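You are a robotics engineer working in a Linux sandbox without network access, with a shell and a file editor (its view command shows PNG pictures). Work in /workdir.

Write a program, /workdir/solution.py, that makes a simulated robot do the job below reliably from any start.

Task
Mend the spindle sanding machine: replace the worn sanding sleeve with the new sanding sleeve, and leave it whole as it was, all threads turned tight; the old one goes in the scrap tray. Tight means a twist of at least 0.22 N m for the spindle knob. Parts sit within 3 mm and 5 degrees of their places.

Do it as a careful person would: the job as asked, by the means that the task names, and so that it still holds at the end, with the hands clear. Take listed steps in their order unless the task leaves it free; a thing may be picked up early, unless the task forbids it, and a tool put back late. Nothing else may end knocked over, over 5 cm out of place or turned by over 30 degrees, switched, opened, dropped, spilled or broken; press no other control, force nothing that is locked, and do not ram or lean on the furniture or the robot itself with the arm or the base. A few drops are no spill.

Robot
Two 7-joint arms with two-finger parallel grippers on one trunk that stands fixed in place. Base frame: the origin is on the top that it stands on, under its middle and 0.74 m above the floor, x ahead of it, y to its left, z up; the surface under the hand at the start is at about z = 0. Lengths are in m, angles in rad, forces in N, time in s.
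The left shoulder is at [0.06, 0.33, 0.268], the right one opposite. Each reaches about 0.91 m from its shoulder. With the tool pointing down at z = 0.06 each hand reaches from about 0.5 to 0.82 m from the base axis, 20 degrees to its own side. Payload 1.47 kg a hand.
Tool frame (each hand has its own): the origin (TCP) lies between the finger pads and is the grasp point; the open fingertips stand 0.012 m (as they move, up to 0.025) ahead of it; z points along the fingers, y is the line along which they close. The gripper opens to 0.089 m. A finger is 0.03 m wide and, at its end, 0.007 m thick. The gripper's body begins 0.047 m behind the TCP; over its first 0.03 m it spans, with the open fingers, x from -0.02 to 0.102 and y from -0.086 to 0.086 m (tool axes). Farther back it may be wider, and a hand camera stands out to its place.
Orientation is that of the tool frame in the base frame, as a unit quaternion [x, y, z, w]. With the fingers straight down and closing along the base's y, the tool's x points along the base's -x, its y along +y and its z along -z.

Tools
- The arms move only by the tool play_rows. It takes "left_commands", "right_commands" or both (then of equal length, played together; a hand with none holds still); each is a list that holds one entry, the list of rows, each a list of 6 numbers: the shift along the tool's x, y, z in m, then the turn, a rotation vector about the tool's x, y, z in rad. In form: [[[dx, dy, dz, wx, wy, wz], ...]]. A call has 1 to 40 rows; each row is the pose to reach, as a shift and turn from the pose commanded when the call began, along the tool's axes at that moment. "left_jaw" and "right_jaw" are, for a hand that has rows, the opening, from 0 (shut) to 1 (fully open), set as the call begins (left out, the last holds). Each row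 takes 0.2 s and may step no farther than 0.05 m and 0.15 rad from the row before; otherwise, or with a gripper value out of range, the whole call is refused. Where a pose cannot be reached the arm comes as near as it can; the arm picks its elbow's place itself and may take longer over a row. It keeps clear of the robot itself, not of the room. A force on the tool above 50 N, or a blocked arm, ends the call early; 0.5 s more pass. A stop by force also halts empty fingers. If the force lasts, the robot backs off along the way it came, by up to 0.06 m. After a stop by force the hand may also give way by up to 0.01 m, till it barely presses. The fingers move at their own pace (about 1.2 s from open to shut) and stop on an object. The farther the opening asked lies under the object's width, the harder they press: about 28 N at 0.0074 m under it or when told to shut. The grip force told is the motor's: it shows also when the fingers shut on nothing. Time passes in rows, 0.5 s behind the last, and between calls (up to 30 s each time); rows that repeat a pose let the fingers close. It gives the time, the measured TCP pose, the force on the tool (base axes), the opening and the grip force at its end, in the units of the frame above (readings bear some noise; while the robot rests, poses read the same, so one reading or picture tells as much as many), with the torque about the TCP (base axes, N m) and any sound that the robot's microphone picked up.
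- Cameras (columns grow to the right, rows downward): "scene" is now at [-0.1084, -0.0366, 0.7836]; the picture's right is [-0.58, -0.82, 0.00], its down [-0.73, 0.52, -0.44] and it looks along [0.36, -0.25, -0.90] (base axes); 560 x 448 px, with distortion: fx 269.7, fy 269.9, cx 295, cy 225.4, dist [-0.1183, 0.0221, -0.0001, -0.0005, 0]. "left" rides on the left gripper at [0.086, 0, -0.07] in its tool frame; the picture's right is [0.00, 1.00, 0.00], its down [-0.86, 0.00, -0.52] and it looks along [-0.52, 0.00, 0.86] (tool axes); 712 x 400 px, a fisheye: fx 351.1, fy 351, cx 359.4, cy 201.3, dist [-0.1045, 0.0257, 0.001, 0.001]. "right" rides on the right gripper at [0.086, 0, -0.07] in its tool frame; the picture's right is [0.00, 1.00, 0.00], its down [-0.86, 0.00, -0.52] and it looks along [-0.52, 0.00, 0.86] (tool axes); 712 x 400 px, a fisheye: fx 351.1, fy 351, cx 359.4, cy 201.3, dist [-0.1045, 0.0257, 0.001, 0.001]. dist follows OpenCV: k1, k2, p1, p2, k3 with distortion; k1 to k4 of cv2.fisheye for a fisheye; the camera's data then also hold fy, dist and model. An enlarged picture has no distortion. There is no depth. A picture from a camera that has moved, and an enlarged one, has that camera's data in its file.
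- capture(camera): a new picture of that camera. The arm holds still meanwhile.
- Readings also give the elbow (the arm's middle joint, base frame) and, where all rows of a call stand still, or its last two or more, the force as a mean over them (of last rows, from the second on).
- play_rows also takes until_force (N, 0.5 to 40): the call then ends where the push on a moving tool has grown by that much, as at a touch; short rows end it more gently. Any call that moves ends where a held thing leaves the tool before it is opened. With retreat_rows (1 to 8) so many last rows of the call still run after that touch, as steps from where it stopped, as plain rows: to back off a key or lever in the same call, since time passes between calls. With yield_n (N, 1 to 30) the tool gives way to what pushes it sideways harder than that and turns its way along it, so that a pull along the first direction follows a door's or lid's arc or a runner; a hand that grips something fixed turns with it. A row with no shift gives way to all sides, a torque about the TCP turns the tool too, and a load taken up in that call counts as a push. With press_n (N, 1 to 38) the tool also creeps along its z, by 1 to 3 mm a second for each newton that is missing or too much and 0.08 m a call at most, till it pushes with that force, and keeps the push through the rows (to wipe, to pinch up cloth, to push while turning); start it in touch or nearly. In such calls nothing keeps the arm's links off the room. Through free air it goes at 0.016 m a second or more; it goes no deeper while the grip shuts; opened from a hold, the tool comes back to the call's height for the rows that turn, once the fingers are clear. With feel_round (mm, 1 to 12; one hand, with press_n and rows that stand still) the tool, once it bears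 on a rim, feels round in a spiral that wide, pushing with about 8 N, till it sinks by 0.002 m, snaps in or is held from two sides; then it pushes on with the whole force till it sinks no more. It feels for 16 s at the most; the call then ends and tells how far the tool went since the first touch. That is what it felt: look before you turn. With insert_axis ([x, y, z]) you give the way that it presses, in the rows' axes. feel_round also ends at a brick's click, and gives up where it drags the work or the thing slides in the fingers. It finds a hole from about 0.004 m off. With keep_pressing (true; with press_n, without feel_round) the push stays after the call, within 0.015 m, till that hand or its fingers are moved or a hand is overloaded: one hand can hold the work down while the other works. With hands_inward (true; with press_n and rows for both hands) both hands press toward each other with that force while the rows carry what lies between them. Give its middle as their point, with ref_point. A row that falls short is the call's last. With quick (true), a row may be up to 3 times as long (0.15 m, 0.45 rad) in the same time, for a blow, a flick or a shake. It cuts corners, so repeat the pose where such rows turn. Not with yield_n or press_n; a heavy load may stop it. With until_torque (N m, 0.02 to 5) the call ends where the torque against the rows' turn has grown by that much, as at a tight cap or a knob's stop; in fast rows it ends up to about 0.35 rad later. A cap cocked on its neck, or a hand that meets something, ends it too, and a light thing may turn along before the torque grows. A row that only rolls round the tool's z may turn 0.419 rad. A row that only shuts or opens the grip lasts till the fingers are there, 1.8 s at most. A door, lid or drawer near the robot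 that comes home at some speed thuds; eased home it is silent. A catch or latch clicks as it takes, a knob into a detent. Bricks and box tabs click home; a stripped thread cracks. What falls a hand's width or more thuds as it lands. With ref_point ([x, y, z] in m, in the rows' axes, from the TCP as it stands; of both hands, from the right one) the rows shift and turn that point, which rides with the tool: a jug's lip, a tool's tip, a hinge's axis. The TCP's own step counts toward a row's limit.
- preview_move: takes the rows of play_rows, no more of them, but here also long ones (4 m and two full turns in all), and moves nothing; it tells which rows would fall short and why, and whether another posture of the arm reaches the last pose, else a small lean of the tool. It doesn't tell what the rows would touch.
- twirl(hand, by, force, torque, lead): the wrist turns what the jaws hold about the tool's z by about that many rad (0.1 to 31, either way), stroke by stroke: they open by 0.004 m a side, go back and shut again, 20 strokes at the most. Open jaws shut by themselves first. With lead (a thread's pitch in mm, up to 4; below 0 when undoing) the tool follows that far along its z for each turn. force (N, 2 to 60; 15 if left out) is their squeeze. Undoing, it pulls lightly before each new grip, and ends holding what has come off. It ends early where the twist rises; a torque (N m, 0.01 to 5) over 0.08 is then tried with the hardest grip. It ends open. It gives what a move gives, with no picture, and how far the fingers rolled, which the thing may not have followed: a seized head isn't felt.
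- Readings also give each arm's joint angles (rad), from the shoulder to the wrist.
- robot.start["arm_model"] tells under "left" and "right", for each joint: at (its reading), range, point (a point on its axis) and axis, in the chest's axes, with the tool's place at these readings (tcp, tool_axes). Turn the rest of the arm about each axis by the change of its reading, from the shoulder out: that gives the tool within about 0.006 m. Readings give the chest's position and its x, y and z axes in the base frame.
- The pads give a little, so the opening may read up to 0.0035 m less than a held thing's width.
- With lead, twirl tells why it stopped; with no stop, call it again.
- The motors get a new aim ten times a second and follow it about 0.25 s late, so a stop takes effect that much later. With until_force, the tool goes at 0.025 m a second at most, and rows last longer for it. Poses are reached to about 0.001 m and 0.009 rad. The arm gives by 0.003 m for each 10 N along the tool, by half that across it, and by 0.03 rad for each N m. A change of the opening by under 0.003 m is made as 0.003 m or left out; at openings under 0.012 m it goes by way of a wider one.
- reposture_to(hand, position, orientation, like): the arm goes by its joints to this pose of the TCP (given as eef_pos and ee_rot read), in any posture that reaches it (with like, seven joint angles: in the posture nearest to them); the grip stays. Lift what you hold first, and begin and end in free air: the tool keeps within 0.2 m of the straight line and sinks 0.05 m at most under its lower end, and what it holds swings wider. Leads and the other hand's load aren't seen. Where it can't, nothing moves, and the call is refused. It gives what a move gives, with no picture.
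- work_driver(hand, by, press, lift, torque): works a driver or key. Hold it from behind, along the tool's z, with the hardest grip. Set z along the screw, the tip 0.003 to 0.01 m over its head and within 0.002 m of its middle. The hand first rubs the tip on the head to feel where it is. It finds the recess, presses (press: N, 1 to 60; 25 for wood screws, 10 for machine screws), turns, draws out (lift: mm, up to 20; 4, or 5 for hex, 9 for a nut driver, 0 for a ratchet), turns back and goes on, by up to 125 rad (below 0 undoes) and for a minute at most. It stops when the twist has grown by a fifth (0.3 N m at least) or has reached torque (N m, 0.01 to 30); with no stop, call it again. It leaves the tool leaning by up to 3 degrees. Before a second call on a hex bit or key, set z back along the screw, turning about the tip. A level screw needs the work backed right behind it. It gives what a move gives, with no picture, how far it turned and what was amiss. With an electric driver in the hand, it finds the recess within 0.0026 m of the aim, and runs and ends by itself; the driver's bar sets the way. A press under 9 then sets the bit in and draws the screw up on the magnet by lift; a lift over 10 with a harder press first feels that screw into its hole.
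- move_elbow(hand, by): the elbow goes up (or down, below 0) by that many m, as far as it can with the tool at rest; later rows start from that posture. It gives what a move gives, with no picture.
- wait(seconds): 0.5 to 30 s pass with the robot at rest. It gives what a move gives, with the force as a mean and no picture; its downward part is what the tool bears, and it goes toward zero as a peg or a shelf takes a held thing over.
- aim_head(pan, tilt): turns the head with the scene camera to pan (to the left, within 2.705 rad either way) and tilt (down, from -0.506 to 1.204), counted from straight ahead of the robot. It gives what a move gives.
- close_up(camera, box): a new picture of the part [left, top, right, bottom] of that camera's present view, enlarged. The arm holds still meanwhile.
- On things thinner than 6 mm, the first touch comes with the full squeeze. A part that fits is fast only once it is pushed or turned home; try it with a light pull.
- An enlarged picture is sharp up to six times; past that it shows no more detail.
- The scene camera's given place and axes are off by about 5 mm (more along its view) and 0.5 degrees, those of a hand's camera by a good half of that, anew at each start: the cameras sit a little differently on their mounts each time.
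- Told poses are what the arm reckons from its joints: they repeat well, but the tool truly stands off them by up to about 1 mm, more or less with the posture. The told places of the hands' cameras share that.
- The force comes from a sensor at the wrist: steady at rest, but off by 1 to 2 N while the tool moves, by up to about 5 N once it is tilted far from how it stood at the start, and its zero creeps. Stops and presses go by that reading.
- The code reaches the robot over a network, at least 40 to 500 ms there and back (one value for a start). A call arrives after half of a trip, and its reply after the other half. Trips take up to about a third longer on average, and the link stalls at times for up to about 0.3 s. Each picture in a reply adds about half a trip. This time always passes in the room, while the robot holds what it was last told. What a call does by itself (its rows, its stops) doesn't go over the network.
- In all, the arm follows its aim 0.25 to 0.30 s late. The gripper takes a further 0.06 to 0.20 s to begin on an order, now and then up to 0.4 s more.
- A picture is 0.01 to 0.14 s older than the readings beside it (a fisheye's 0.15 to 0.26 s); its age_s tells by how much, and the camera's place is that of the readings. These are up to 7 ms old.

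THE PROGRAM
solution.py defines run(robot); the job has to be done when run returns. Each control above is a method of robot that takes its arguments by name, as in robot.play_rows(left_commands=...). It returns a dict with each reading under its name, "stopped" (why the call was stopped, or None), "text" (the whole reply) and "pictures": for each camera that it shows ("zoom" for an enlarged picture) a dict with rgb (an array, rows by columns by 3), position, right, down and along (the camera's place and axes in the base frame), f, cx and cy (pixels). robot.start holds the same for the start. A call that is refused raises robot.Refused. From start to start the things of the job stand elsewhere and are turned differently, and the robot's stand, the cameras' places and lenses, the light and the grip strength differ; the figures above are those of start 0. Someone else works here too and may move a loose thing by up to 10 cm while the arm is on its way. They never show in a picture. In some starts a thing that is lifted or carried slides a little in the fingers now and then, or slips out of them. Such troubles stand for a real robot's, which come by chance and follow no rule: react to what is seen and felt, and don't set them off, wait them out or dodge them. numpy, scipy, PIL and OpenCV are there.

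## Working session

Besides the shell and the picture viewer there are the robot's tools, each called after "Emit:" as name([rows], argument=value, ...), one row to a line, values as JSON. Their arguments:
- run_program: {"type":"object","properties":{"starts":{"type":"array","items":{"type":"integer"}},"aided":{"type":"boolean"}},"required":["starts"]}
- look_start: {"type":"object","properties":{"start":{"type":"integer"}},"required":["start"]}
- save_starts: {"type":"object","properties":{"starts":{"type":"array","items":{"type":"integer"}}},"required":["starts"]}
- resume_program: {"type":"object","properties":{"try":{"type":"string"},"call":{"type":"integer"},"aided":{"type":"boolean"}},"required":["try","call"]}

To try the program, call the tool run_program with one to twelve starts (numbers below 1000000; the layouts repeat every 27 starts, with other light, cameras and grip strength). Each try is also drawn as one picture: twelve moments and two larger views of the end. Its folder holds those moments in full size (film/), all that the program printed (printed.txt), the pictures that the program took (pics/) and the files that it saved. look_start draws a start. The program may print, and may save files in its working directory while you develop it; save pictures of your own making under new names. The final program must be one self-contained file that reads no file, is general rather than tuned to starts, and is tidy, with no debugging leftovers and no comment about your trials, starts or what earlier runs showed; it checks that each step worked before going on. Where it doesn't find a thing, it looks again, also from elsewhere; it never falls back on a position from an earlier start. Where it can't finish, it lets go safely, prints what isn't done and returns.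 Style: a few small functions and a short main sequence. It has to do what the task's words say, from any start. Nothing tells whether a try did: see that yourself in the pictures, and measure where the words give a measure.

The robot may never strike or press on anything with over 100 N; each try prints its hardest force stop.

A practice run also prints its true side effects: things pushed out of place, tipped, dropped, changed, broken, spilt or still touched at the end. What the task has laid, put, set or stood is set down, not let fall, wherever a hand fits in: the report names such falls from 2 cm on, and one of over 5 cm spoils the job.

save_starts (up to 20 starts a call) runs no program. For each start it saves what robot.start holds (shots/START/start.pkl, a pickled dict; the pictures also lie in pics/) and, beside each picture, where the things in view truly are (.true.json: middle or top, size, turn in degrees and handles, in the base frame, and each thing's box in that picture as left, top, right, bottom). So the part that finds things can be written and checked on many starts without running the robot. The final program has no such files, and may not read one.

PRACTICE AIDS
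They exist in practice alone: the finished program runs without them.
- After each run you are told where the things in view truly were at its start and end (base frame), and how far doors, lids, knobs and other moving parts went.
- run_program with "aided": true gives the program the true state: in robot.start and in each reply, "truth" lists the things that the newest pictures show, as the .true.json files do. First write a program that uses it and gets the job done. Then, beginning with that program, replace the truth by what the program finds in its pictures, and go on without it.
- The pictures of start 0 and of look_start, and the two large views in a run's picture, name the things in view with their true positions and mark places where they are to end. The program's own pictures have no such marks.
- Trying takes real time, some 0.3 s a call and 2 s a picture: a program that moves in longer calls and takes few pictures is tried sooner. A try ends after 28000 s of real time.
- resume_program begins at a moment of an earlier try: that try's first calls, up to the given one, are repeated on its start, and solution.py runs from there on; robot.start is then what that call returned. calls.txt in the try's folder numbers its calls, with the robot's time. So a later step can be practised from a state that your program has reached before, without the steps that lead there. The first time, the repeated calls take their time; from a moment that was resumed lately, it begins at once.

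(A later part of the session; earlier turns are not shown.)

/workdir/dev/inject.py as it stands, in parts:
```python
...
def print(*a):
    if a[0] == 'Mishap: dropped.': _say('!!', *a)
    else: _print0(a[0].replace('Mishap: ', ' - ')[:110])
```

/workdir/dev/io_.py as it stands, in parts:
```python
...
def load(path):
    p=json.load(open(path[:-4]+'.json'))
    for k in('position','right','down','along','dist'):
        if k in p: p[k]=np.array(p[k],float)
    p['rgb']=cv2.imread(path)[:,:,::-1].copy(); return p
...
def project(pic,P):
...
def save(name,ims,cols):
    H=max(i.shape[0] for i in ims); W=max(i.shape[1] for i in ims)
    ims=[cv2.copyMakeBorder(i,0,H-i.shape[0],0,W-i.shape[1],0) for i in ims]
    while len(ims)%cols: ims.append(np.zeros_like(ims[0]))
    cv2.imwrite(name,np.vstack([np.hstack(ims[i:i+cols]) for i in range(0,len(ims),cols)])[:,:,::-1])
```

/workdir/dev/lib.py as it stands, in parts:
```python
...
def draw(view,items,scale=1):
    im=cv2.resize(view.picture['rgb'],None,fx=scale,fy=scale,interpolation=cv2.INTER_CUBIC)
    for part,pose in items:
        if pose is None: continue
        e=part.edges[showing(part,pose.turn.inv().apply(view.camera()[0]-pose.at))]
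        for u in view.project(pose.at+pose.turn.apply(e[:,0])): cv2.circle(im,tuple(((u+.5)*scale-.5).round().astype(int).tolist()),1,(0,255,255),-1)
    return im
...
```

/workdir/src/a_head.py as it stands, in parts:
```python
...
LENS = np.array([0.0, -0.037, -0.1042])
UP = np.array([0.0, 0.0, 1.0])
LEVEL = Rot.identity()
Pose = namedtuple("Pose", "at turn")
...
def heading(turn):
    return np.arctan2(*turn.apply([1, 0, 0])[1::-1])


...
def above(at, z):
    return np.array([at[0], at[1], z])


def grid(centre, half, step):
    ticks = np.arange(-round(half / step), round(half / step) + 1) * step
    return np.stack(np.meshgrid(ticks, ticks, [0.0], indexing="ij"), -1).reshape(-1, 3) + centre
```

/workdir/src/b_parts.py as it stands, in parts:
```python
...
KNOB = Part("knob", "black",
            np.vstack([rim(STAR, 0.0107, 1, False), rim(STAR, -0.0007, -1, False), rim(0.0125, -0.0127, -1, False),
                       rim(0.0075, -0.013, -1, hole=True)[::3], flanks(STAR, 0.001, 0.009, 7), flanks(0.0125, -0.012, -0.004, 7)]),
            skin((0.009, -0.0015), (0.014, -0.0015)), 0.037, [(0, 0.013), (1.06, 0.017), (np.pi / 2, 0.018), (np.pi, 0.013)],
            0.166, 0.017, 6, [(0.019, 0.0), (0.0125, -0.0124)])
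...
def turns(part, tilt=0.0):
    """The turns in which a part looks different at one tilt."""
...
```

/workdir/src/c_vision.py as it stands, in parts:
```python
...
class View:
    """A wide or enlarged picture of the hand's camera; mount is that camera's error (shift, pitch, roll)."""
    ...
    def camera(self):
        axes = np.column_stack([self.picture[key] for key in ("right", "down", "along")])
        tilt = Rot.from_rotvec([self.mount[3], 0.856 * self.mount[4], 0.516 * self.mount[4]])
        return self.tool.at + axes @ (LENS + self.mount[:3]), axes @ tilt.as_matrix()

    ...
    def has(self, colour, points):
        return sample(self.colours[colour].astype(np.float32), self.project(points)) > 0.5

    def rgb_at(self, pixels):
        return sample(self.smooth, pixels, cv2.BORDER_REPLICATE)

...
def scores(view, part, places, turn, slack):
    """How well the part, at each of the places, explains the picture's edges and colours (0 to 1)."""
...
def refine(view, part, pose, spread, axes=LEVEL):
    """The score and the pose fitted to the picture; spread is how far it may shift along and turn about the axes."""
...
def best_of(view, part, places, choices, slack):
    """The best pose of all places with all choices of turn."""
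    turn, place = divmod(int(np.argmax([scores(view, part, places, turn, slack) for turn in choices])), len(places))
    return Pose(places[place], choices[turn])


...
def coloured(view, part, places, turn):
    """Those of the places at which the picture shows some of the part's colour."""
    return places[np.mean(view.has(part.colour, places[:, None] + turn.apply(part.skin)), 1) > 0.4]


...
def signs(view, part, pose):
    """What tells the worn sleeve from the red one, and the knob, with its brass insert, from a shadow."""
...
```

```bash
cd /workdir; cat dev/lib.py dev/show.py dev/mis.sh dev/p.sh dev/sub.py dev/rb.py
```

```text
import sys,time,glob; sys.path.insert(0,'/workdir/dev')
from io_ import load,save,truth
exec(''.join(open(f).read() for f in sorted(glob.glob('/workdir/src/*.py'))))
np.set_printoptions(precision=4,suppress=True,linewidth=200)
def draw(view,items,scale=1):
    im=cv2.resize(view.picture['rgb'],None,fx=scale,fy=scale,interpolation=cv2.INTER_CUBIC)
    for part,pose in items:
        if pose is None: continue
        e=part.edges[showing(part,pose.turn.inv().apply(view.camera()[0]-pose.at))]
        for u in view.project(pose.at+pose.turn.apply(e[:,0])): cv2.circle(im,tuple(((u+.5)*scale-.5).round().astype(int).tolist()),1,(0,255,255),-1)
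    return im
import json
PARTS={p.name:p for p in (DISC,TRAY,NEW,WORN,WASHER,KNOB)}
def looks(run):
    d=sorted(glob.glob(f'/workdir/runs/{run}*'))[0]; L=json.load(open(glob.glob(d+'/**/looks.json',recursive=True)[0]))
    F=[f for f in sorted(glob.glob(d+'/pics/*_right.png')+glob.glob(d+'/pics/*_zoom.png'),key=lambda f:int(f.split('/')[-1].split('_')[0]))][-len(L):]
    for l,f in zip(L,F): l['file']=f
    D={}
    for l in L:
        n=l['n']
        while n in D: n+=.01
        D[n]=l
    return D
def view_of(l,mount=None): return View(load(l['file']),Pose(np.array(l['at']),Rot.from_quat(l['q'])),np.array(l['mount']) if mount is None else mount)
class A:
    def __init__(s): s.solid=np.ones(VOXELS.shape[:-1],bool); s.known={}
    def see(s,v):
        s.solid&=~v.has('green',VOXELS); s.skyline=np.float32(np.maximum(0.02*s.solid[0],0.07*np.cumprod(s.solid[1:],0).sum(0)))
def T(l,k): return ([t for t in l['truth'] if k in t['name']] or [None])[0]
exec(open('dev/lib.py').read())
# show.py run:n[:part] ...  draws looks (nearest n), with examine fit
KEY={'knob':KNOB,'washer':WASHER,'new':NEW,'worn':WORN}
ims=[]
for a in sys.argv[1:]:
    run,n,*k=a.split(':'); L=looks(run); l=L[min(L,key=lambda m:abs(m-int(n)))]; v=view_of(l); items=[]
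    if k:
        t=T(l,k[0]); c=np.array(t['centre']); P=KEY[k[0]]; floor=min([0,TRAY_Z,.02,TABLE_Z],key=lambda z:abs(c[2]-z-np.interp(np.radians(t['tilt']),*zip(*P.rests)))) if t['tilt']<100 or P is KNOB else min([0,TRAY_Z,.02,TABLE_Z],key=lambda z:abs(c[2]-z-half(P)))
        s,p=examine(v,P,grid(above(c,floor),.01,.002)); print(a,t['centre'],t['tilt'],round(s,2),p and p.at); items=[(P,p)]
    im=draw(v,items); h,w=im.shape[:2]; f=500/max(h,w); im=cv2.resize(im,None,fx=f,fy=f,interpolation=cv2.INTER_AREA); ims.append(cv2.copyMakeBorder(im,0,500-im.shape[0],0,500-im.shape[1],0))
save('dev/v.png',ims,3)
#!/bin/bash
# mis.sh run before after : context of each mishap
d=$(ls -d /workdir/runs/$1* | head -1)
for n in $(grep -n "!! Mis" $d/log.txt | cut -d: -f1); do echo "--- $1 line $n"; /workdir/dev/p.sh $1 $((n-${2:-5})) $((n+${3:-8})) | grep -v STATE | sed -E 's/ z=\[[^]]*\]//'; done
#!/bin/bash
# p.sh run from to : compact print
d=$(ls -d /workdir/runs/$1* | head -1)
sed -n "${2:-1},${3:-9999}p" $d/log.txt | sed -E "s/ +/ /g; s/0\.([0-9])/.\1/g; s/\{'right_jaw': ([0-9.]+)\}/J\1/; s/\{'until_force': ([0-9.]+)\}/UF\1/; s/stopped in row ([0-9]+) \(right hand\): /r\1 /; s/the force on the tool changed.*/force/; s/ g=[0-9.]+//" | cut -c1-${W:-200}
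def sub(f,a,b):
    f='/workdir/'+f; s=open(f).read(); assert s.count(a)==1,(f,a[:60],s.count(a)); open(f,'w').write(s.replace(a,b))
# rb.py RUN CALL experiment.py [python text]: builds an experiment that resumes there
import sys,glob,json,numpy as np,base64,zlib,os
run,call=sys.argv[1],int(sys.argv[2]); d=sorted(glob.glob(f'/workdir/runs/{run}*'))[0]
S=[json.loads(l[9:]) for l in open(d+'/log.txt') if l.startswith('   STATE')]; s=[x for x in S if x['n']<=call][-1]
b=base64.b64encode(zlib.compress(np.packbits(np.load(f"{d}/bare{s['n']}.npy")).tobytes())).decode()
open('/workdir/dev/_state.py','w').write(f"STATE={s!r}\nBARE={b!r}\n"+' '.join(sys.argv[4:])+'\n')
os.system(f'/workdir/dev/build.sh dev/resume.py dev/_state.py {sys.argv[3]}'); print([x['n'] for x in S])
```

```bash
cd /workdir; python3 - <<'E'
import cv2,numpy as np,glob
fs=['runs/053_start111/pics/121_right.png','runs/053_start111/pics/132_right.png','runs/053_start111/pics/133_zoom.png','runs/053_start111/pics/137_zoom.png','runs/053_start111/pics/143_zoom.png','runs/053_start111/pics/162_zoom.png']
ims=[]
for f in fs:
    im=cv2.imread(f); h,w=im.shape[:2]; s=500/max(h,w); im=cv2.resize(im,None,fx=s,fy=s,interpolation=cv2.INTER_AREA); ims.append(cv2.copyMakeBorder(im,0,500-im.shape[0],0,500-im.shape[1],0))
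cv2.imwrite('dev/v.png',np.vstack([np.hstack(ims[:3]),np.hstack(ims[3:])]))
E
```

```text
(no output)
```

View /workdir/dev/v.png

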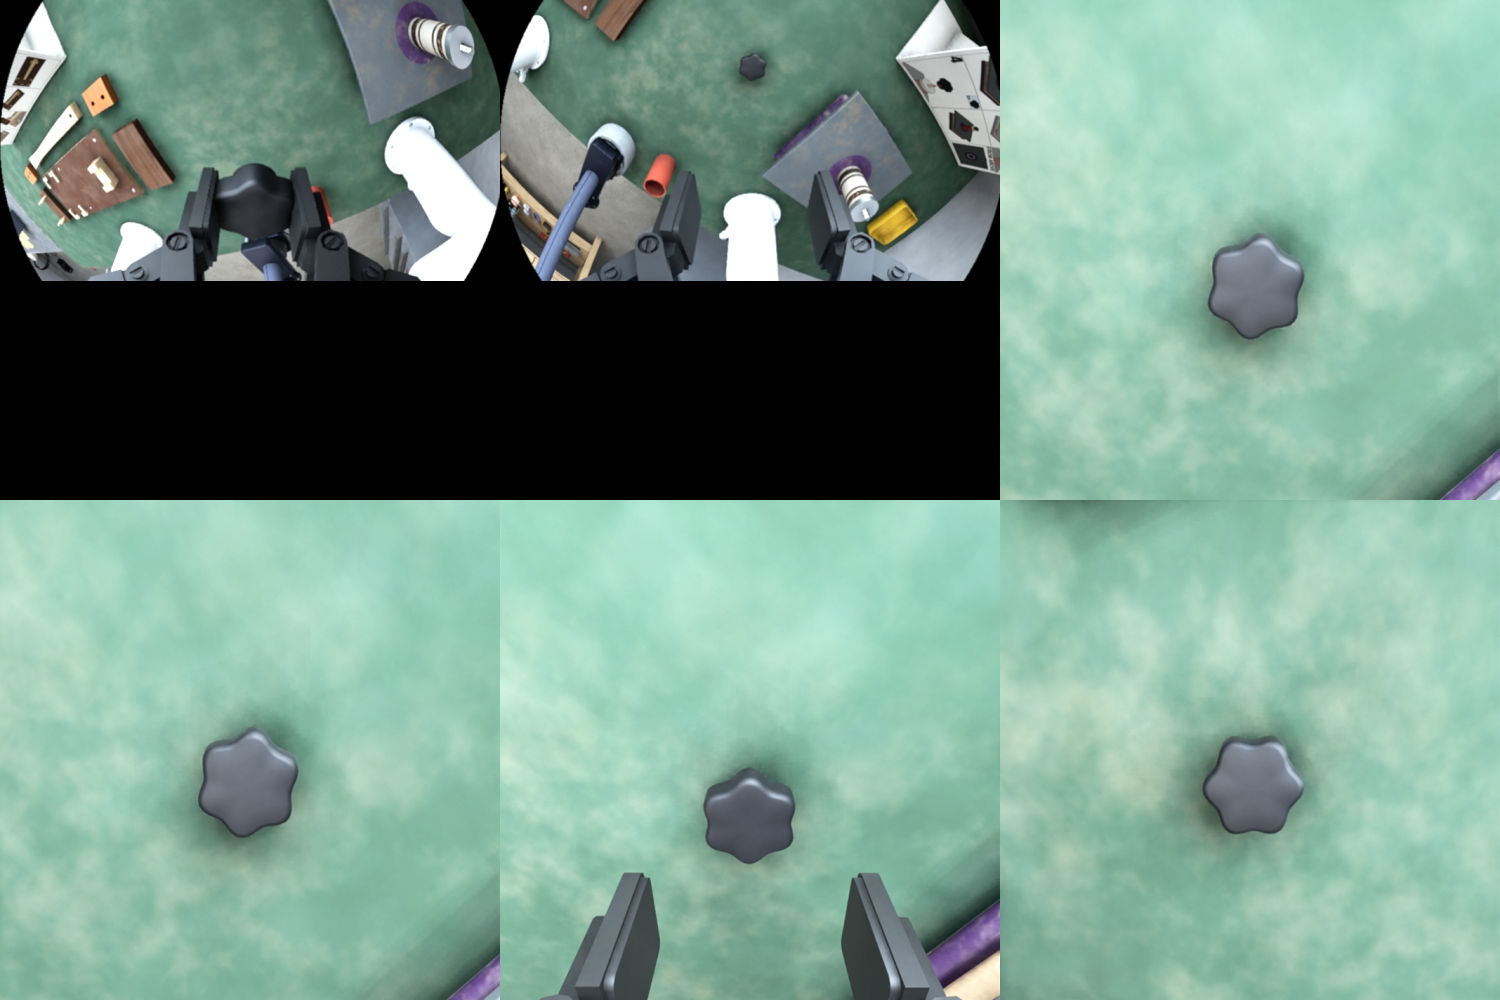

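```bash
cd /workdir; cat dev/io_.py; cat > dev/t36.py <<'E'
exec(open('dev/lib.py').read())
def raw(f):
    p=load(f); axes=np.column_stack([p[k] for k in ('right','down','along')])
    return p,axes
def vw(f,wide=None):
    p,_=raw(f); w,axes=raw(wide or f)
    return View(p,Pose(np.array(w['position'])-axes@LENS,None),np.zeros(5))
d='runs/053_start111/pics/'
for f,w in (('133_zoom','132_right'),('137_zoom','136_right'),('143_zoom','142_right'),('162_zoom','160_right')):
    v=vw(d+f+'.png',d+w+'.png')
    eye,axes=v.camera(); h,wd=v.picture['rgb'].shape[:2]
    g=grid([0.25,-0.1,0.013],0.2,0.004); px=v.project(g); m=v.has('black',g); 
    ok=m&(np.abs(px[:,0]-wd/2)<wd/4)&(np.abs(px[:,1]-h/2)<h/4); c=above(g[ok].mean(0),0)
    print(f,c,ok.sum(), v.rgb_at(v.project(c[None]+[0,0,.02])))
    for level in (0,0.004,0.012,0.02):
      out=[]
      for tilt,height in KNOB.rests:
        mid=coloured(v,KNOB,grid(c,0.02,0.002)+(height+level)*UP,turns(KNOB,tilt)[0])
        if len(mid):
            pose=best_of(v,KNOB,mid,turns(KNOB,tilt),0.0015)
            for _ in range(2): s,pose=refine(v,KNOB,pose,[0.003,0.003,0,0,0,0.1])
            out.append(f"{np.degrees(tilt):.0f}: {s:.2f}{signs(v,KNOB,pose):+.2f}")
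      print('  ',level,out)
E
python3 dev/t36.py
```

```text
import json, cv2, numpy as np, pickle
def load(path):
    p=json.load(open(path[:-4]+'.json'))
    for k in('position','right','down','along','dist'):
        if k in p: p[k]=np.array(p[k],float)
    p['rgb']=cv2.imread(path)[:,:,::-1].copy(); return p
def start(s): return pickle.load(open(f'/workdir/shots/{s}/start.pkl','rb'))
def truth(s):
    T={}
    for c in ['scene','left','right']:
        for t in json.load(open(f'/workdir/shots/{s}/pics/000_{c}.true.json'))['things']: T[t['name']]=t
    return T
def project(pic,P):
    d=np.asarray(P,float)-pic['position']; x,y,z=d@pic['right'],d@pic['down'],d@pic['along']
    k=pic.get('dist')
    if pic.get('model')=='fisheye':
        r=np.hypot(x,y)+1e-12; th=np.arctan2(r,z); t=th*(1+k[0]*th**2+k[1]*th**4+k[2]*th**6+k[3]*th**8); u,v=x/r*t,y/r*t
    else:
        u,v=x/z,y/z
        if k is not None:
            r2=u*u+v*v; f=1+k[0]*r2+k[1]*r2*r2; u,v=u*f,v*f
    return np.stack([pic['cx']+pic['f']*u,pic['cy']+pic.get('fy',pic['f'])*v],-1)
def ortho(pic,c,half,res):
    g=np.arange(-half,half+res/2,res); X,Y=np.meshgrid(g,g)
    P=np.stack([c[0]+X,c[1]-Y,np.full_like(X,c[2])],-1); uv=project(pic,P).astype(np.float32)
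    return cv2.remap(pic['rgb'],uv[...,0],uv[...,1],cv2.INTER_LINEAR)
def save(name,ims,cols):
    H=max(i.shape[0] for i in ims); W=max(i.shape[1] for i in ims)
    ims=[cv2.copyMakeBorder(i,0,H-i.shape[0],0,W-i.shape[1],0) for i in ims]
    while len(ims)%cols: ims.append(np.zeros_like(ims[0]))
    cv2.imwrite(name,np.vstack([np.hstack(ims[i:i+cols]) for i in range(0,len(ims),cols)])[:,:,::-1])
133_zoom [ 0.2958 -0.1159  0.    ] 59 [[109.7005 115.5123 125.091   -5.6503]]
   0 ['0: 0.53+0.07', '61: 0.54+0.07', '90: 0.38+0.07', '180: 0.60-0.08']
   0.004 ['0: 0.53+0.07', '61: 0.53+0.07', '90: 0.38+0.07', '180: 0.46-0.08']
   0.012 ['0: 0.53+0.07', '61: 0.50+0.07', '90: 0.39+0.07', '180: 0.50-0.08']
   0.02 ['0: 0.54+0.07', '61: 0.50+0.07', '90: 0.35+0.07', '180: 0.47-0.08']
137_zoom [ 0.2966 -0.115   0.    ] 65 [[106.9087 112.0198 121.8004  -7.0042]]
   0 ['0: 0.80+0.07', '61: 0.55+0.07', '90: 0.38+0.07', '180: 0.62-0.08']
   0.004 ['0: 0.80+0.07', '61: 0.55+0.07', '90: 0.38+0.07', '180: 0.65-0.08']
   0.012 ['0: 0.72+0.07', '61: 0.52+0.07', '90: 0.38+0.07', '180: 0.70-0.08']
   0.02 ['0: 0.55+0.07', '61: 0.45+0.07', '90: 0.35+0.07', '180: 0.67-0.08']
143_zoom [ 0.2961 -0.1149  0.    ] 85 [[79.4948 84.4368 94.3903 -7.5172]]
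   0 ['0: 0.76+0.07', '61: 0.54+0.07', '90: 0.37+0.07', '180: 0.48-0.08']
   0.004 ['0: 0.73+0.07', '61: 0.53+0.07', '90: 0.38+0.07', '180: 0.57-0.08']
   0.012 ['0: 0.47+0.07', '61: 0.51+0.07', '90: 0.43+0.07', '180: 0.59-0.08']
   0.02 ['0: 0.35+0.07', '61: 0.39+0.07', '90: 0.38+0.07', '180: 0.41-0.08']
162_zoom [ 0.2085 -0.0253  0.    ] 66 [[105.7918 110.324  120.169   -7.9691]]
   0 ['0: 0.70+0.07', '61: 0.54+0.07', '90: 0.35+0.07', '180: 0.52-0.08']
   0.004 ['0: 0.70+0.07', '61: 0.53+0.07', '90: 0.37+0.07', '180: 0.58-0.08']
   0.012 ['0: 0.61+0.07', '61: 0.50+0.07', '90: 0.37+0.07', '180: 0.44-0.08']
   0.02 ['0: 0.48+0.07', '61: 0.45+0.07', '90: 0.36+0.07', '180: 0.42-0.08']
```

```bash
cd /workdir; cat >> dev/t36.py <<'E'
v=vw(d+'133_zoom.png',d+'132_right.png')
c=np.array([0.2958,-0.1159,0.013])
mid=coloured(v,KNOB,grid(c,0.02,0.002),LEVEL)
ims=[]
for t in turns(KNOB):
    s=scores(v,KNOB,mid,t,0.0015); print(heading(t).round(2),s.max().round(2),mid[s.argmax()])
pose=best_of(v,KNOB,mid,turns(KNOB),0.0015); ims.append(draw(v,[(KNOB,pose)]))
for _ in range(2): s,pose=refine(v,KNOB,pose,[0.003,0.003,0,0,0,0.1]); print(s,pose.at,heading(pose.turn))
ims.append(draw(v,[(KNOB,pose)]))
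ims.append(np.uint8(v.colours['black'][...,None]*[255,255,255]))
print(ims[0].shape)
h,w=ims[0].shape[:2]
save('dev/v.png',[cv2.resize(i[h//2-50:h//2+130,w//2-90:w//2+90],None,fx=2.5,fy=2.5) for i in ims],3)
E
python3 dev/t36.py | tail -10
```

```text
   0.02 ['0: 0.48+0.07', '61: 0.45+0.07', '90: 0.36+0.07', '180: 0.42-0.08']
0.0 0.44 [ 0.2998 -0.1179  0.013 ]
0.17 0.43 [ 0.2938 -0.1119  0.013 ]
0.35 0.54 [ 0.2978 -0.1139  0.013 ]
0.52 0.64 [ 0.2998 -0.1139  0.013 ]
0.7 0.59 [ 0.2998 -0.1139  0.013 ]
0.87 0.43 [ 0.2958 -0.1119  0.013 ]
0.5305289382284337 [ 0.3001 -0.1119  0.013 ] 0.5795826292709407
0.5315400653264739 [ 0.3001 -0.1117  0.013 ] 0.5916621097797341
(712, 712, 3)
```

View /workdir/dev/v.png

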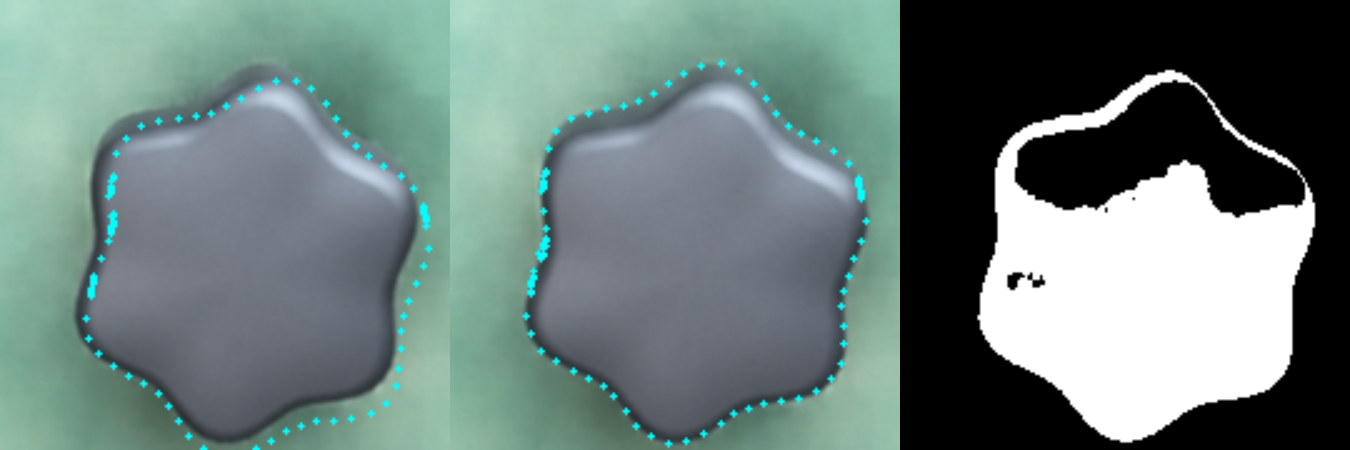

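```bash
cd /workdir; for d in runs/052_start*; do echo "## $d"; cut -c1-120 $d/printed.txt | grep -v "^DROP wash\|^DROP new" | head -14; done
```

```text
## runs/052_start0
DROP knob #114 [0.33 0.04 0.26] -> ([0.301, -0.071, 0.017], 63)
 - the hand did not get through to its place.
 - the hand did not get through to its place.
 - the hand did not get through to its place.
 - the knob lies otherwise than it seemed.
 - the knob lies otherwise than it seemed.
Not done: taking the knob off, taking the washer off, putting the worn sleeve in the tray, fitting the new sle
## runs/052_start10
DROP worn #160 [ 0.28 -0.21  0.31] -> ([0.285, -0.215, 0.106], 0)
 - the worn sleeve lies otherwise than it seemed.
 - the worn sleeve lies otherwise than it seemed.
 - the worn sleeve lies otherwise than it seemed.
 - the worn sleeve is not where it should be.
 - the worn sleeve lies otherwise than it seemed.
Not done: putting the worn sleeve in the tray, fitting the new sleeve, fitting the washer, tightening the knob
## runs/052_start13
DROP knob #101 [ 0.39 -0.39  0.26] -> ([0.67, -0.411, 0.013], 180)
 - the knob is nowhere to be seen.
 - the knob is nowhere to be seen.
 - the knob is nowhere to be seen.
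 - the knob is nowhere to be seen.
 - the knob is nowhere to be seen.
Not done: taking the knob off, taking the washer off, putting the worn sleeve in the tray, fitting the new sle
## runs/052_start14
DROP knob #101 [ 0.29 -0.17  0.26] -> ([0.448, 0.177, 0.013], 0)
 - the knob is nowhere to be seen.
 - the hand cannot get at that place.
 - the hand cannot get at that place.
 - the hand cannot get at that place.
 - the hand cannot get at that place.
Not done: taking the knob off, taking the washer off, putting the worn sleeve in the tray, fitting the new sle
## runs/052_start15
DROP knob #98 [ 0.32 -0.02  0.26] -> ([0.306, 0.053, 0.013], 180)
DROP worn #202 [ 0.28 -0.21  0.31] -> ([0.295, -0.216, 0.089], 90)
DROP knob #329 [0.31 0.02 0.26] -> ([-0.023, 0.197, 0.013], 180)
 - the hand cannot get at that place.
 - the hand cannot get at that place.
 - the hand cannot get at that place.
 - the hand cannot get at that place.
 - the hand cannot get at that place.
Not done: tightening the knob, checking the tray.
## runs/052_start18
DROP knob #108 [ 0.35 -0.14  0.26] -> ([0.288, -0.191, 0.017], 63)
 - the fingers missed the knob.
DROP worn #224 [ 0.32 -0.23  0.36] -> ([0.308, -0.171, 0.021], 90)
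DROP knob #394 [ 0.27 -0.5   0.11] -> ([0.269, -0.501, 0.013], 0)
The new sleeve is fitted, the knob is tight and the worn sleeve is in the tray.
## runs/052_start2
DROP knob #105 [0.3  0.03 0.26] -> ([0.192, -0.043, 0.018], 90)
 - the knob lies otherwise than it seemed.
 - the knob is not where it should be.
DROP worn #275 [ 0.32 -0.24  0.35] -> ([0.312, -0.229, 0.106], 0)
 - the washer did not go home.
DROP knob #482 [ 0.31 -0.11  0.26] -> ([0.352, -0.164, 0.081], 180)
 - the knob is nowhere to be seen.
The new sleeve is fitted, the knob is tight and the worn sleeve is in the tray.
## runs/052_start21
DROP knob #149 [0.19 0.02 0.26] -> ([0.147, 0.013, 0.013], 180)
 - the washer is not where it should be.
DROP worn #269 [ 0.33 -0.26  0.38] -> ([0.293, -0.188, 0.089], 90)
 - the hand did not get through to its place.
 - the hand did not get through to its place.
 - the hand did not get through to its place.
 - the hand did not get through to its place.
 - the hand did not get through to its place.
Not done: putting the worn sleeve in the tray, fitting the new sleeve, fitting the washer, tightening the knob
## runs/052_start5
DROP knob #107 [ 0.29 -0.11  0.26] -> ([0.268, -0.101, 0.085], 61)
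 - the knob is nowhere to be seen.
DROP worn #351 [ 0.25 -0.5   0.27] -> ([0.24, -0.357, 0.021], 90)
 - the hand cannot get at that place.
 - the hand cannot get at that place.
 - the hand cannot get at that place.
 - the hand cannot get at that place.
 - the hand cannot get at that place.
Not done: putting the worn sleeve in the tray, fitting the new sleeve, fitting the washer, tightening the knob
## runs/052_start6
DROP knob #105 [ 0.31 -0.24  0.26] -> ([0.298, -0.228, 0.085], 61)
 - the knob is nowhere to be seen.
 - the knob is nowhere to be seen.
 - the knob is nowhere to be seen.
 - the hand was stopped on its way.
 - the hand was stopped on its way.
Not done: taking the knob off, taking the washer off, putting the worn sleeve in the tray, fitting the new sle
## runs/052_start7
DROP worn #167 [ 0.3  -0.23  0.33] -> ([0.281, -0.211, 0.106], 0)
DROP knob #301 [ 0.26 -0.14  0.26] -> ([0.249, -0.126, 0.085], 61)
 - the knob is nowhere to be seen.
 - the knob is nowhere to be seen.
 - the knob is nowhere to be seen.
 - the knob is nowhere to be seen.
 - the knob is nowhere to be seen.
Not done: tightening the knob, checking the tray.
## runs/052_start9
DROP knob #107 [0.24 0.04 0.26] -> ([0.255, 0.007, 0.013], 180)
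 - the fingers missed the knob.
DROP worn #252 [ 0.3  -0.23  0.33] -> ([0.292, -0.221, 0.106], 0)
The new sleeve is fitted, the knob is tight and the worn sleeve is in the tray.
```

```bash
cd /workdir; for r in 052_start14 052_start5 052_start15; do echo "## $r"; grep -h "preview" runs/$r/log.txt | grep -i "short" | cut -c1-200 | awk '{$1="";print}' | sed -E 's/[0-9]+\.[0-9]+/N/g' | sort | uniq -c | sort -rn | head -4; done; grep -n "preview" runs/052_start14/log.txt | tail -3; grep -n "preview" runs/052_start5/log.txt | tail -3
```

```text
## 052_start14
     96  preview right hand would fall short: row 1, 2, 3, 4 (row 1: joint 1 at its end (1 is at the shoulder); short by N m and N rad; another posture of the arm reache
## 052_start5
     38  preview right hand would fall short: row 4 (row 4: the arm would meet the robot's body; short by N m and N rad; another posture of the arm reaches the last pose)
      3  preview right hand would fall short: row 4 (row 4: the arm would meet the robot's body; short by N m and N rad; no clear posture reaches the last pose from here;
      3  preview right hand would fall short: row 4 (row 4: joint 1, 4, 7 at its end (1 is at the shoulder); short by N m and N rad; another posture of the arm reaches t
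      3  preview right hand would fall short: row 2, 3, 4 (row 2: joint 1, 7 at its end (1 is at the shoulder); short by N m and N rad; no clear posture reaches the last
## 052_start15
    120  preview right hand would fall short: row 1, 2, 3, 4 (row 1: the arm would meet the other arm; short by N m and N rad; no clear posture reaches the last pose fro
398:  #308 preview right hand would fall short: row 1, 2, 3, 4 (row 1: joint 1 at its end (1 is at the shoulder); short by 0.135 m and 0.279 rad; another posture of the arm reache
399:  #309 preview right hand would fall short: row 1, 2, 3, 4 (row 1: joint 1 at its end (1 is at the shoulder); short by 0.135 m and 0.279 rad; another posture of the arm reache
400:  #310 preview right hand would fall short: row 1, 2, 3, 4 (row 1: joint 1 at its end (1 is at the shoulder); short by 0.135 m and 0.279 rad; another posture of the arm reache
571:  #424 preview right hand would fall short: row 4 (row 4: the arm would meet the robot's body; short by 0.069 m and 0.0 rad; no clear posture reaches the last pose from here; 
572:  #425 preview right hand would fall short: row 4 (row 4: the arm would meet the robot's body; short by 0.11 m and 0.0 rad; another posture of the arm reaches the last pose)
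573:  #426 preview right hand would fall short: row 2, 3, 4 (row 2: joint 1, 7 at its end (1 is at the shoulder); short by 0.002 m and 0.471 rad; another posture of the arm reache
```

```bash
cd /workdir; n=$(grep -n "!! Mis" runs/052_start14/log.txt | head -2 | tail -1 | cut -d: -f1); grep -n "!! " runs/052_start14/log.txt | head; W=170 dev/p.sh 052_start14 125 260 | grep -v "STATE\|play\|capture\|close_up" | head -60
```

```text
129:!! DROP knob #101 [ 0.29 -0.17  0.26] -> ([0.448, 0.177, 0.013], 0)
130:!! Mishap: dropped.
216:!!  - the knob is nowhere to be seen.
299:!!  - the hand cannot get at that place.
333:!!  - the hand cannot get at that place.
367:!!  - the hand cannot get at that place.
401:!!  - the hand cannot get at that place.
404:!! Not done: taking the knob off, taking the washer off, putting the worn sleeve in the tray, fitting the new sle
!! DROP knob #101 [ .29 -.17 .26] -> ([.448, .177, .013], 0)
!! Mishap: dropped.
== let_go t=186.3
== fetch knob t=189.2
== pick_up knob t=189.2
 * examine knob .00 (.0s)
 * search knob n=4005 [ .3694 .275 -.465 .017 ] (2.7s)
 * examine knob .00 (.0s)
 * search knob n=4922 [ .3962 .465 -.37 .018 ] (4.4s)
 * examine knob .00 (.0s)
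 * search knob n=3773 [ .2761 .54 -.475 .017 ] (2.6s)
 * search knob n=3411 [.5633 .445 .175 .013 ] (2.8s)
 * examine knob .45 [.4468 .1788 .013 ] tilt=0 hd=.28 (1.1s)
 * examine knob .00 (.0s)
 * examine knob .37 [.4476 .1782 .013 ] tilt=0 hd=.27 (.5s)
 * search knob n=6573 [.6167 .45 .175 .013 ] (4.4s)
 * examine knob .00 (.0s)
 * examine knob .02 [ .4931 -.1814 .033 ] tilt=0 hd=.21 (.2s)
 * examine knob .20 [ .6318 -.3596 .033 ] tilt=0 hd=.43 (2.0s)
 * search knob n=4945 [ .452 .49 -.01 .017] (3.5s)
 * examine knob .00 (.0s)
 * examine knob .07 [ .4842 -.1002 .029 ] tilt=61 hd=.82 (.2s)
 * examine knob .00 (.0s)
 * search knob n=4773 [.6317 .44 .175 .013 ] (3.5s)
 * examine knob .00 (.0s)
 * examine knob .08 [ .3811 -.2457 .022 ] tilt=90 hd=1.59 (.1s)
!! - the knob is nowhere to be seen.
== let_go t=313.0
== fetch knob t=315.2
== pick_up knob t=315.2
 * examine knob .00 (.0s)
 * search knob n=4946 [ .3904 -.02 -.165 .018 ] (3.3s)
 * examine knob .00 (.0s)
 * examine knob .00 (.0s)
 * search knob n=5612 [ .466 -.015 -.4 .018] (4.5s)
 * examine knob .00 (.0s)
 * examine knob .00 (.0s)
 * examine knob .00 (.0s)
 * search knob n=4609 [ .3958 .495 -.015 .017 ] (3.3s)
```

```bash
cd /workdir; for r in 052_start7 052_start6 052_start5; do echo "## $r"; n=$(grep -n "DROP knob" runs/$r/log.txt | tail -1 | cut -d: -f1); W=150 dev/p.sh $r $n $((n+45)) | grep -v "STATE\|play\|capture\|==" | head -12; done; W=150 dev/p.sh 052_start14 130 216 | grep -B1 "examine knob .[34]"
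```

```text
## 052_start7
!! DROP knob #301 [ .26 -.14 .26] -> ([.249, -.126, .085], 61)
!! Mishap: dropped.
 * examine machine .74 [ .2396 -.1949 .068 ] tilt=0 hd=.06 (.1s)
 * measure machine .75 [ .2399 -.1949 .068 ] tilt=0 hd=.00 (.0s)
 * on_spindle knob .08 [ .2399 -.1949 .1787] tilt=0 hd=.42 (.0s)
 #311 close_up 
 * examine knob .09 [ .2642 -.2271 .086 ] tilt=90 hd=2.40 (2.4s)
 * search knob n=3396 [.4058 .435 .085 .017 ] (2.7s)
 #315 close_up 
 * examine knob .23 [.4402 .0774 .022 ] tilt=90 hd=-1.74 (6.1s)
 #318 close_up 
 * examine knob .31 [ .4292 -.2358 .022 ] tilt=90 hd=1.49 (1.3s)
## 052_start6
!! DROP knob #105 [ .31 -.24 .26] -> ([.298, -.228, .085], 61)
!! Mishap: dropped.
 #110 close_up 
 * examine knob .31 [ .3017 -.2316 .081 ] tilt=0 hd=-.11 (26.7s)
 * search knob n=4754 [.4109 .22 .005 .018 ] (3.4s)
 #115 close_up 
 * examine knob .23 [ .1506 -.0957 .081 ] tilt=0 hd=1.04 (.7s)
 #118 close_up 
 * examine knob .17 [ .1515 -.1449 .086 ] tilt=90 hd=-1.57 (4.6s)
 * search knob n=4931 [ .4793 -.035 -.41 .018 ] (4.0s)
 #123 close_up 
 * examine knob .00 (.0s)
## 052_start5
!! DROP knob #107 [ .29 -.11 .26] -> ([.268, -.101, .085], 61)
!! Mishap: dropped.
 #112 close_up 
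 * examine knob .38 [ .2724 -.0969 .085 ] tilt=61 hd=2.18 (14.1s)
 * search knob n=5556 [ .4497 .395 -.08 .018 ] (4.4s)
 #116 close_up 
 * examine knob .00 (.0s)
 #119 close_up 
 * examine knob .22 [ .3991 -.1021 .022 ] tilt=90 hd=1.81 (2.3s)
 #122 close_up 
 * examine knob .00 (.0s)
 * search knob n=6524 [ .4913 -.055 -.415 .018 ] (5.2s)
 #123 close_up 
 * examine knob .45 [.4468 .1788 .013 ] tilt=0 hd=.28 (1.1s)
--
 #129 close_up 
 * examine knob .37 [.4476 .1782 .013 ] tilt=0 hd=.27 (.5s)
```

```bash
cd /workdir; python3 dev/show.py 052_start6:110:knob 052_start5:112:knob 052_start14:123:knob 052_start7:311 052_start7:312 052_start6:111
```

```text
052_start6:110:knob [0.298, -0.228, 0.085] 61 0.32 [ 0.3012 -0.2287  0.085 ]
052_start5:112:knob [0.268, -0.101, 0.085] 61 0.0 None
052_start14:123:knob [0.448, 0.177, 0.013] 0 0.45 [0.4468 0.1788 0.013 ]
```

View /workdir/dev/v.png

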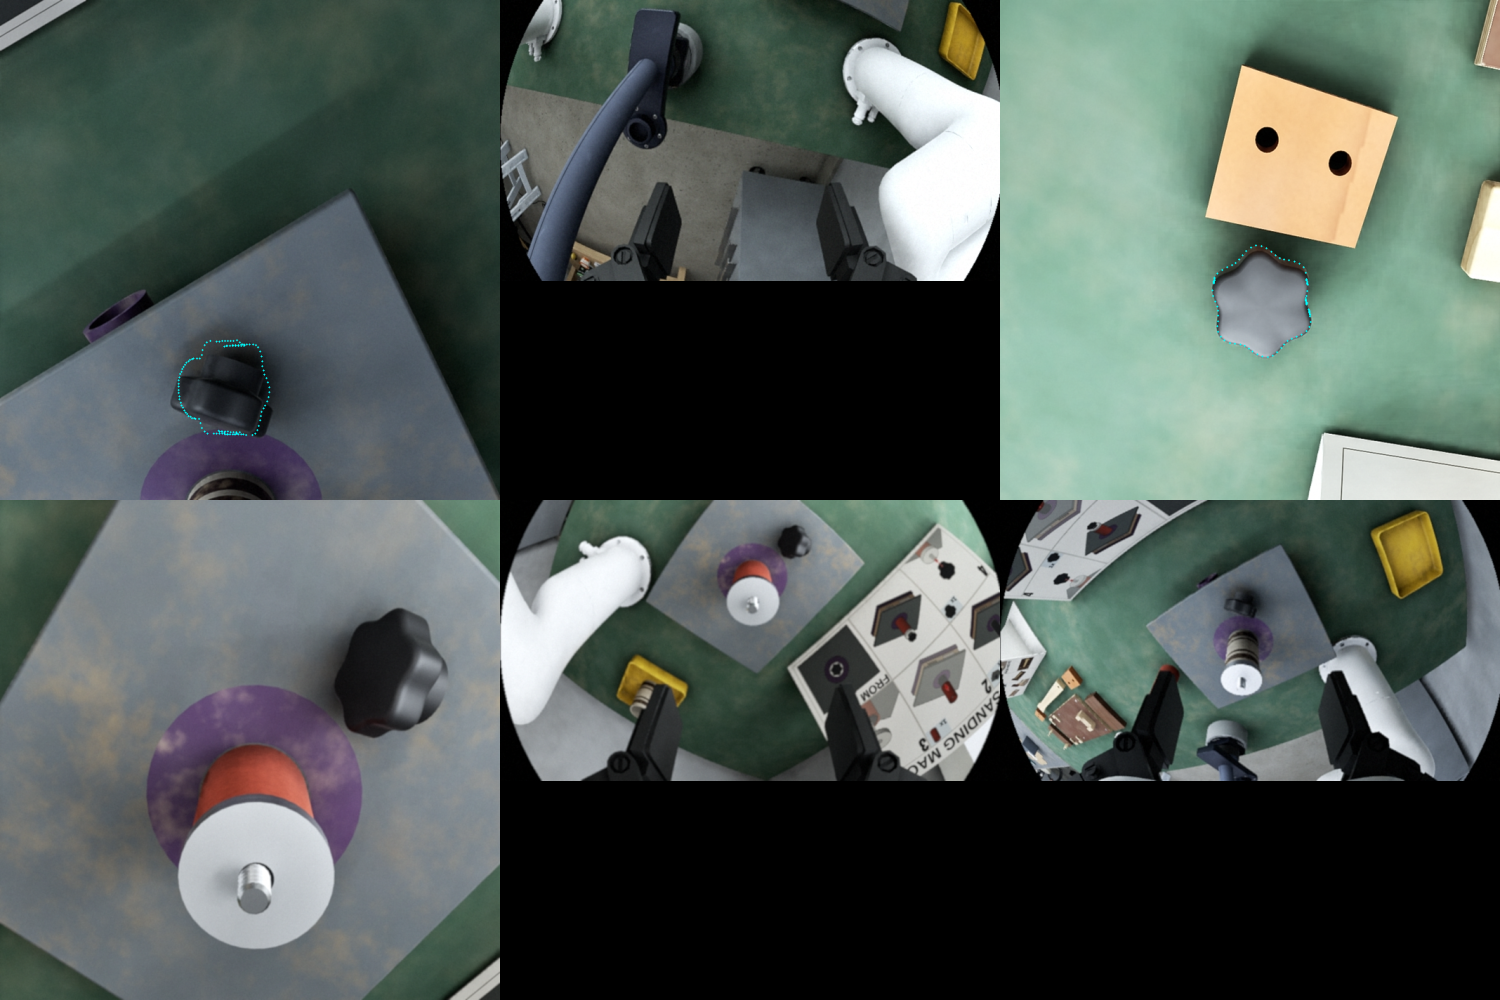

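```bash
cd /workdir; cat > dev/zooms.py <<'E'
import cv2,numpy as np,glob,sys
# zooms.py rundir from to [kind]: contact sheet of the program's pictures
d=sorted(glob.glob(f'/workdir/runs/{sys.argv[1]}*'))[0]; a,b=int(sys.argv[2]),int(sys.argv[3]); kind=sys.argv[4] if len(sys.argv)>4 else '*'
fs=[f for f in sorted(glob.glob(f'{d}/pics/*_{kind}.png')) if a<=int(f.split('/')[-1].split('_')[0])<=b][:20]
ims=[]
for f in fs:
    im=cv2.imread(f); h,w=im.shape[:2]; s=300/max(h,w); im=cv2.resize(im,None,fx=s,fy=s,interpolation=cv2.INTER_AREA); im=cv2.copyMakeBorder(im,0,300-im.shape[0],0,300-im.shape[1],0)
    cv2.putText(im,f.split('/')[-1][:-4],(4,16),0,.5,(0,255,255),1); ims.append(im)
while len(ims)%5: ims.append(ims[0]*0)
cv2.imwrite('/workdir/dev/v.png',np.vstack([np.hstack(ims[i:i+5]) for i in range(0,len(ims),5)]))
E
python3 dev/zooms.py 053_start102 190 300 zoom; cp dev/v.png dev/s0.png;  python3 dev/zooms.py 053_start107 190 300 zoom; python3 -c "
import cv2,numpy as np
cv2.imwrite('dev/v.png',np.vstack([cv2.imread('dev/s0.png'),cv2.imread('dev/v.png')]))"
```

```text
(no output)
```

View /workdir/dev/v.png

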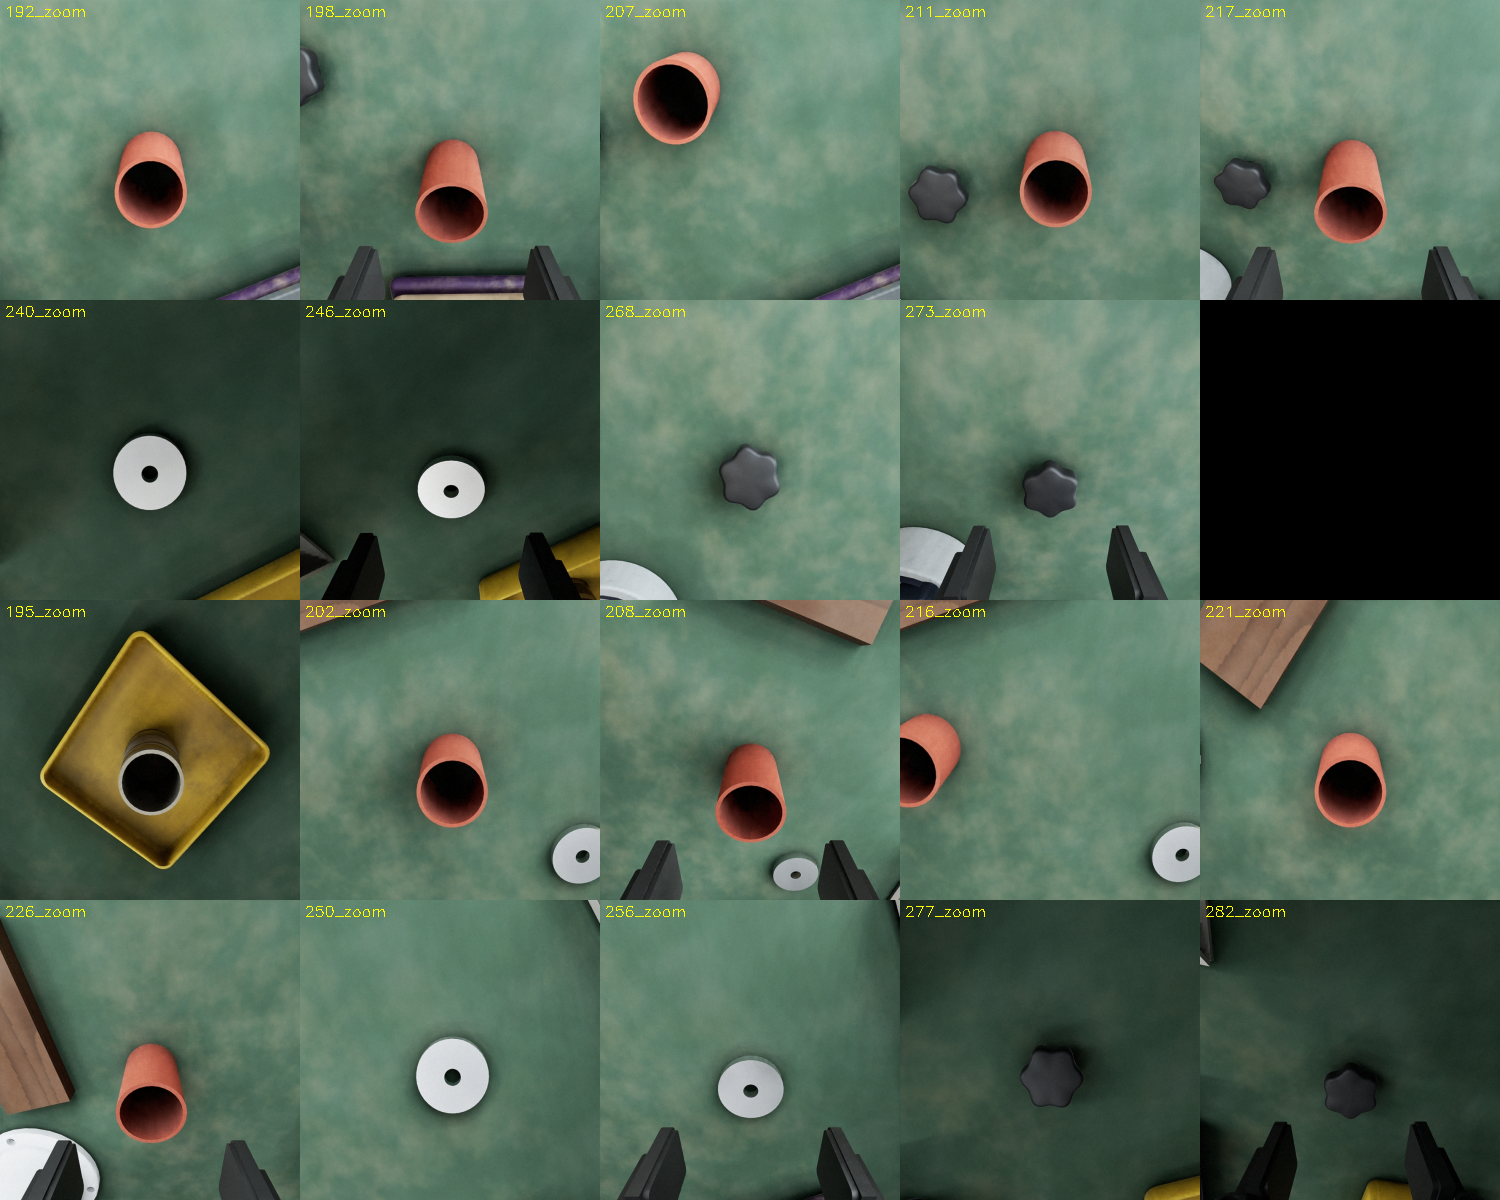

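```bash
cd /workdir; r=052_start10; n=$(grep -n "DROP worn" runs/$r/log.txt | tail -1 | cut -d: -f1); W=150 dev/p.sh $r $n $((n+80)) | grep -v "STATE\|capture\|==\|preview" | sed -E 's/ z=\[.*//' | head -40
```

```text
!! DROP worn #160 [ .28 -.21 .31] -> ([.285, -.215, .106], 0)
!! Mishap: dropped.
 #161 play1 J.84 t=326.7 p=[ .3142 -.2435 .3553] yaw=.330
 #162 play8 t=329.2 p=[ .314 -.244 .3 ] yaw=-.472
 #164 close_up 
 * examine worn sleeve .45 [ .2861 -.2167 .1055] tilt=0 hd=.04 (9.1s)
 * search worn sleeve n=12563 [.5783 .12 .17 .0215] (5.4s)
 #166 play23 t=35.9 p=[.2197 .0939 .3002] yaw=2.292
 #167 play7 t=353.2 p=[.1199 .1698 .3006] yaw=3.052
 #169 close_up 
 * examine worn sleeve .00 (.0s)
 #170 play19 t=359.0 p=[ .2955 -.0751 .3001] yaw=.823
 #172 close_up 
 * examine worn sleeve .49 [ .3037 -.0974 .0895] tilt=90 hd=1.57 (4.8s)
 #174 play8 t=367.8 p=[ .3034 -.0972 .3004] yaw=-.002
 #175 play30 {'until_force': 8, 'right_jaw': .74} t=374.7 p=[ .3137 -.0973 .1588] yaw=-.000
 #177 close_up 
 * examine worn sleeve .38 [ .3268 -.1228 .0895] tilt=90 hd=-3.14 (8.1s)
!! - the worn sleeve lies otherwise than it seemed.
 #178 play1 J.84 t=385.2 p=[ .3137 -.0973 .1588] yaw=-.000
 #179 play5 t=387.0 p=[ .3138 -.0973 .3002] yaw=-.000
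 #180 play7 t=389.3 p=[ .3266 -.1226 .3002] yaw=.664
 #182 close_up 
 * examine worn sleeve .53 [ .3106 -.1204 .0215] tilt=90 hd=3.14 (7.4s)
 #184 play8 t=40.5 p=[ .3105 -.1204 .2996] yaw=1.572
 #185 play40 {'until_force': 8, 'right_jaw': .74} t=41.1 p=[ .3109 -.1102 .0907] yaw=1.572
 #187 close_up 
 * examine worn sleeve .34 [ .3097 -.1179 .0415] tilt=90 hd=1.57 (7.1s)
!! - the worn sleeve lies otherwise than it seemed.
 #188 play1 J.84 t=42.0 p=[ .311 -.1102 .0908] yaw=1.572
 #189 play7 t=422.3 p=[ .3104 -.1106 .3001] yaw=1.572
 #190 play8 t=424.8 p=[ .3093 -.1178 .2998] yaw=.704
 #192 close_up 
 * examine worn sleeve .49 [ .3213 -.1178 .0895] tilt=90 hd=3.14 (1.2s)
 #194 play6 t=438.7 p=[ .3217 -.1184 .3001] yaw=1.311
 #195 play30 {'until_force': 8, 'right_jaw': .74} t=445.6 p=[ .3243 -.1083 .1582] yaw=1.310
 #197 close_up 
 * examine worn sleeve .53 [ .3036 -.0933 .0895] tilt=90 hd=1.57 (8.2s)
!! - the worn sleeve lies otherwise than it seemed.
 #198 play1 J.84 t=456.6 p=[ .3244 -.1083 .1583] yaw=1.310
```

```bash
cd /workdir; python3 dev/show.py 052_start10:164:worn 052_start10:172 052_start10:182
```

```text
052_start10:164:worn [0.285, -0.215, 0.106] 0 0.56 [ 0.2846 -0.2154  0.1055]
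```

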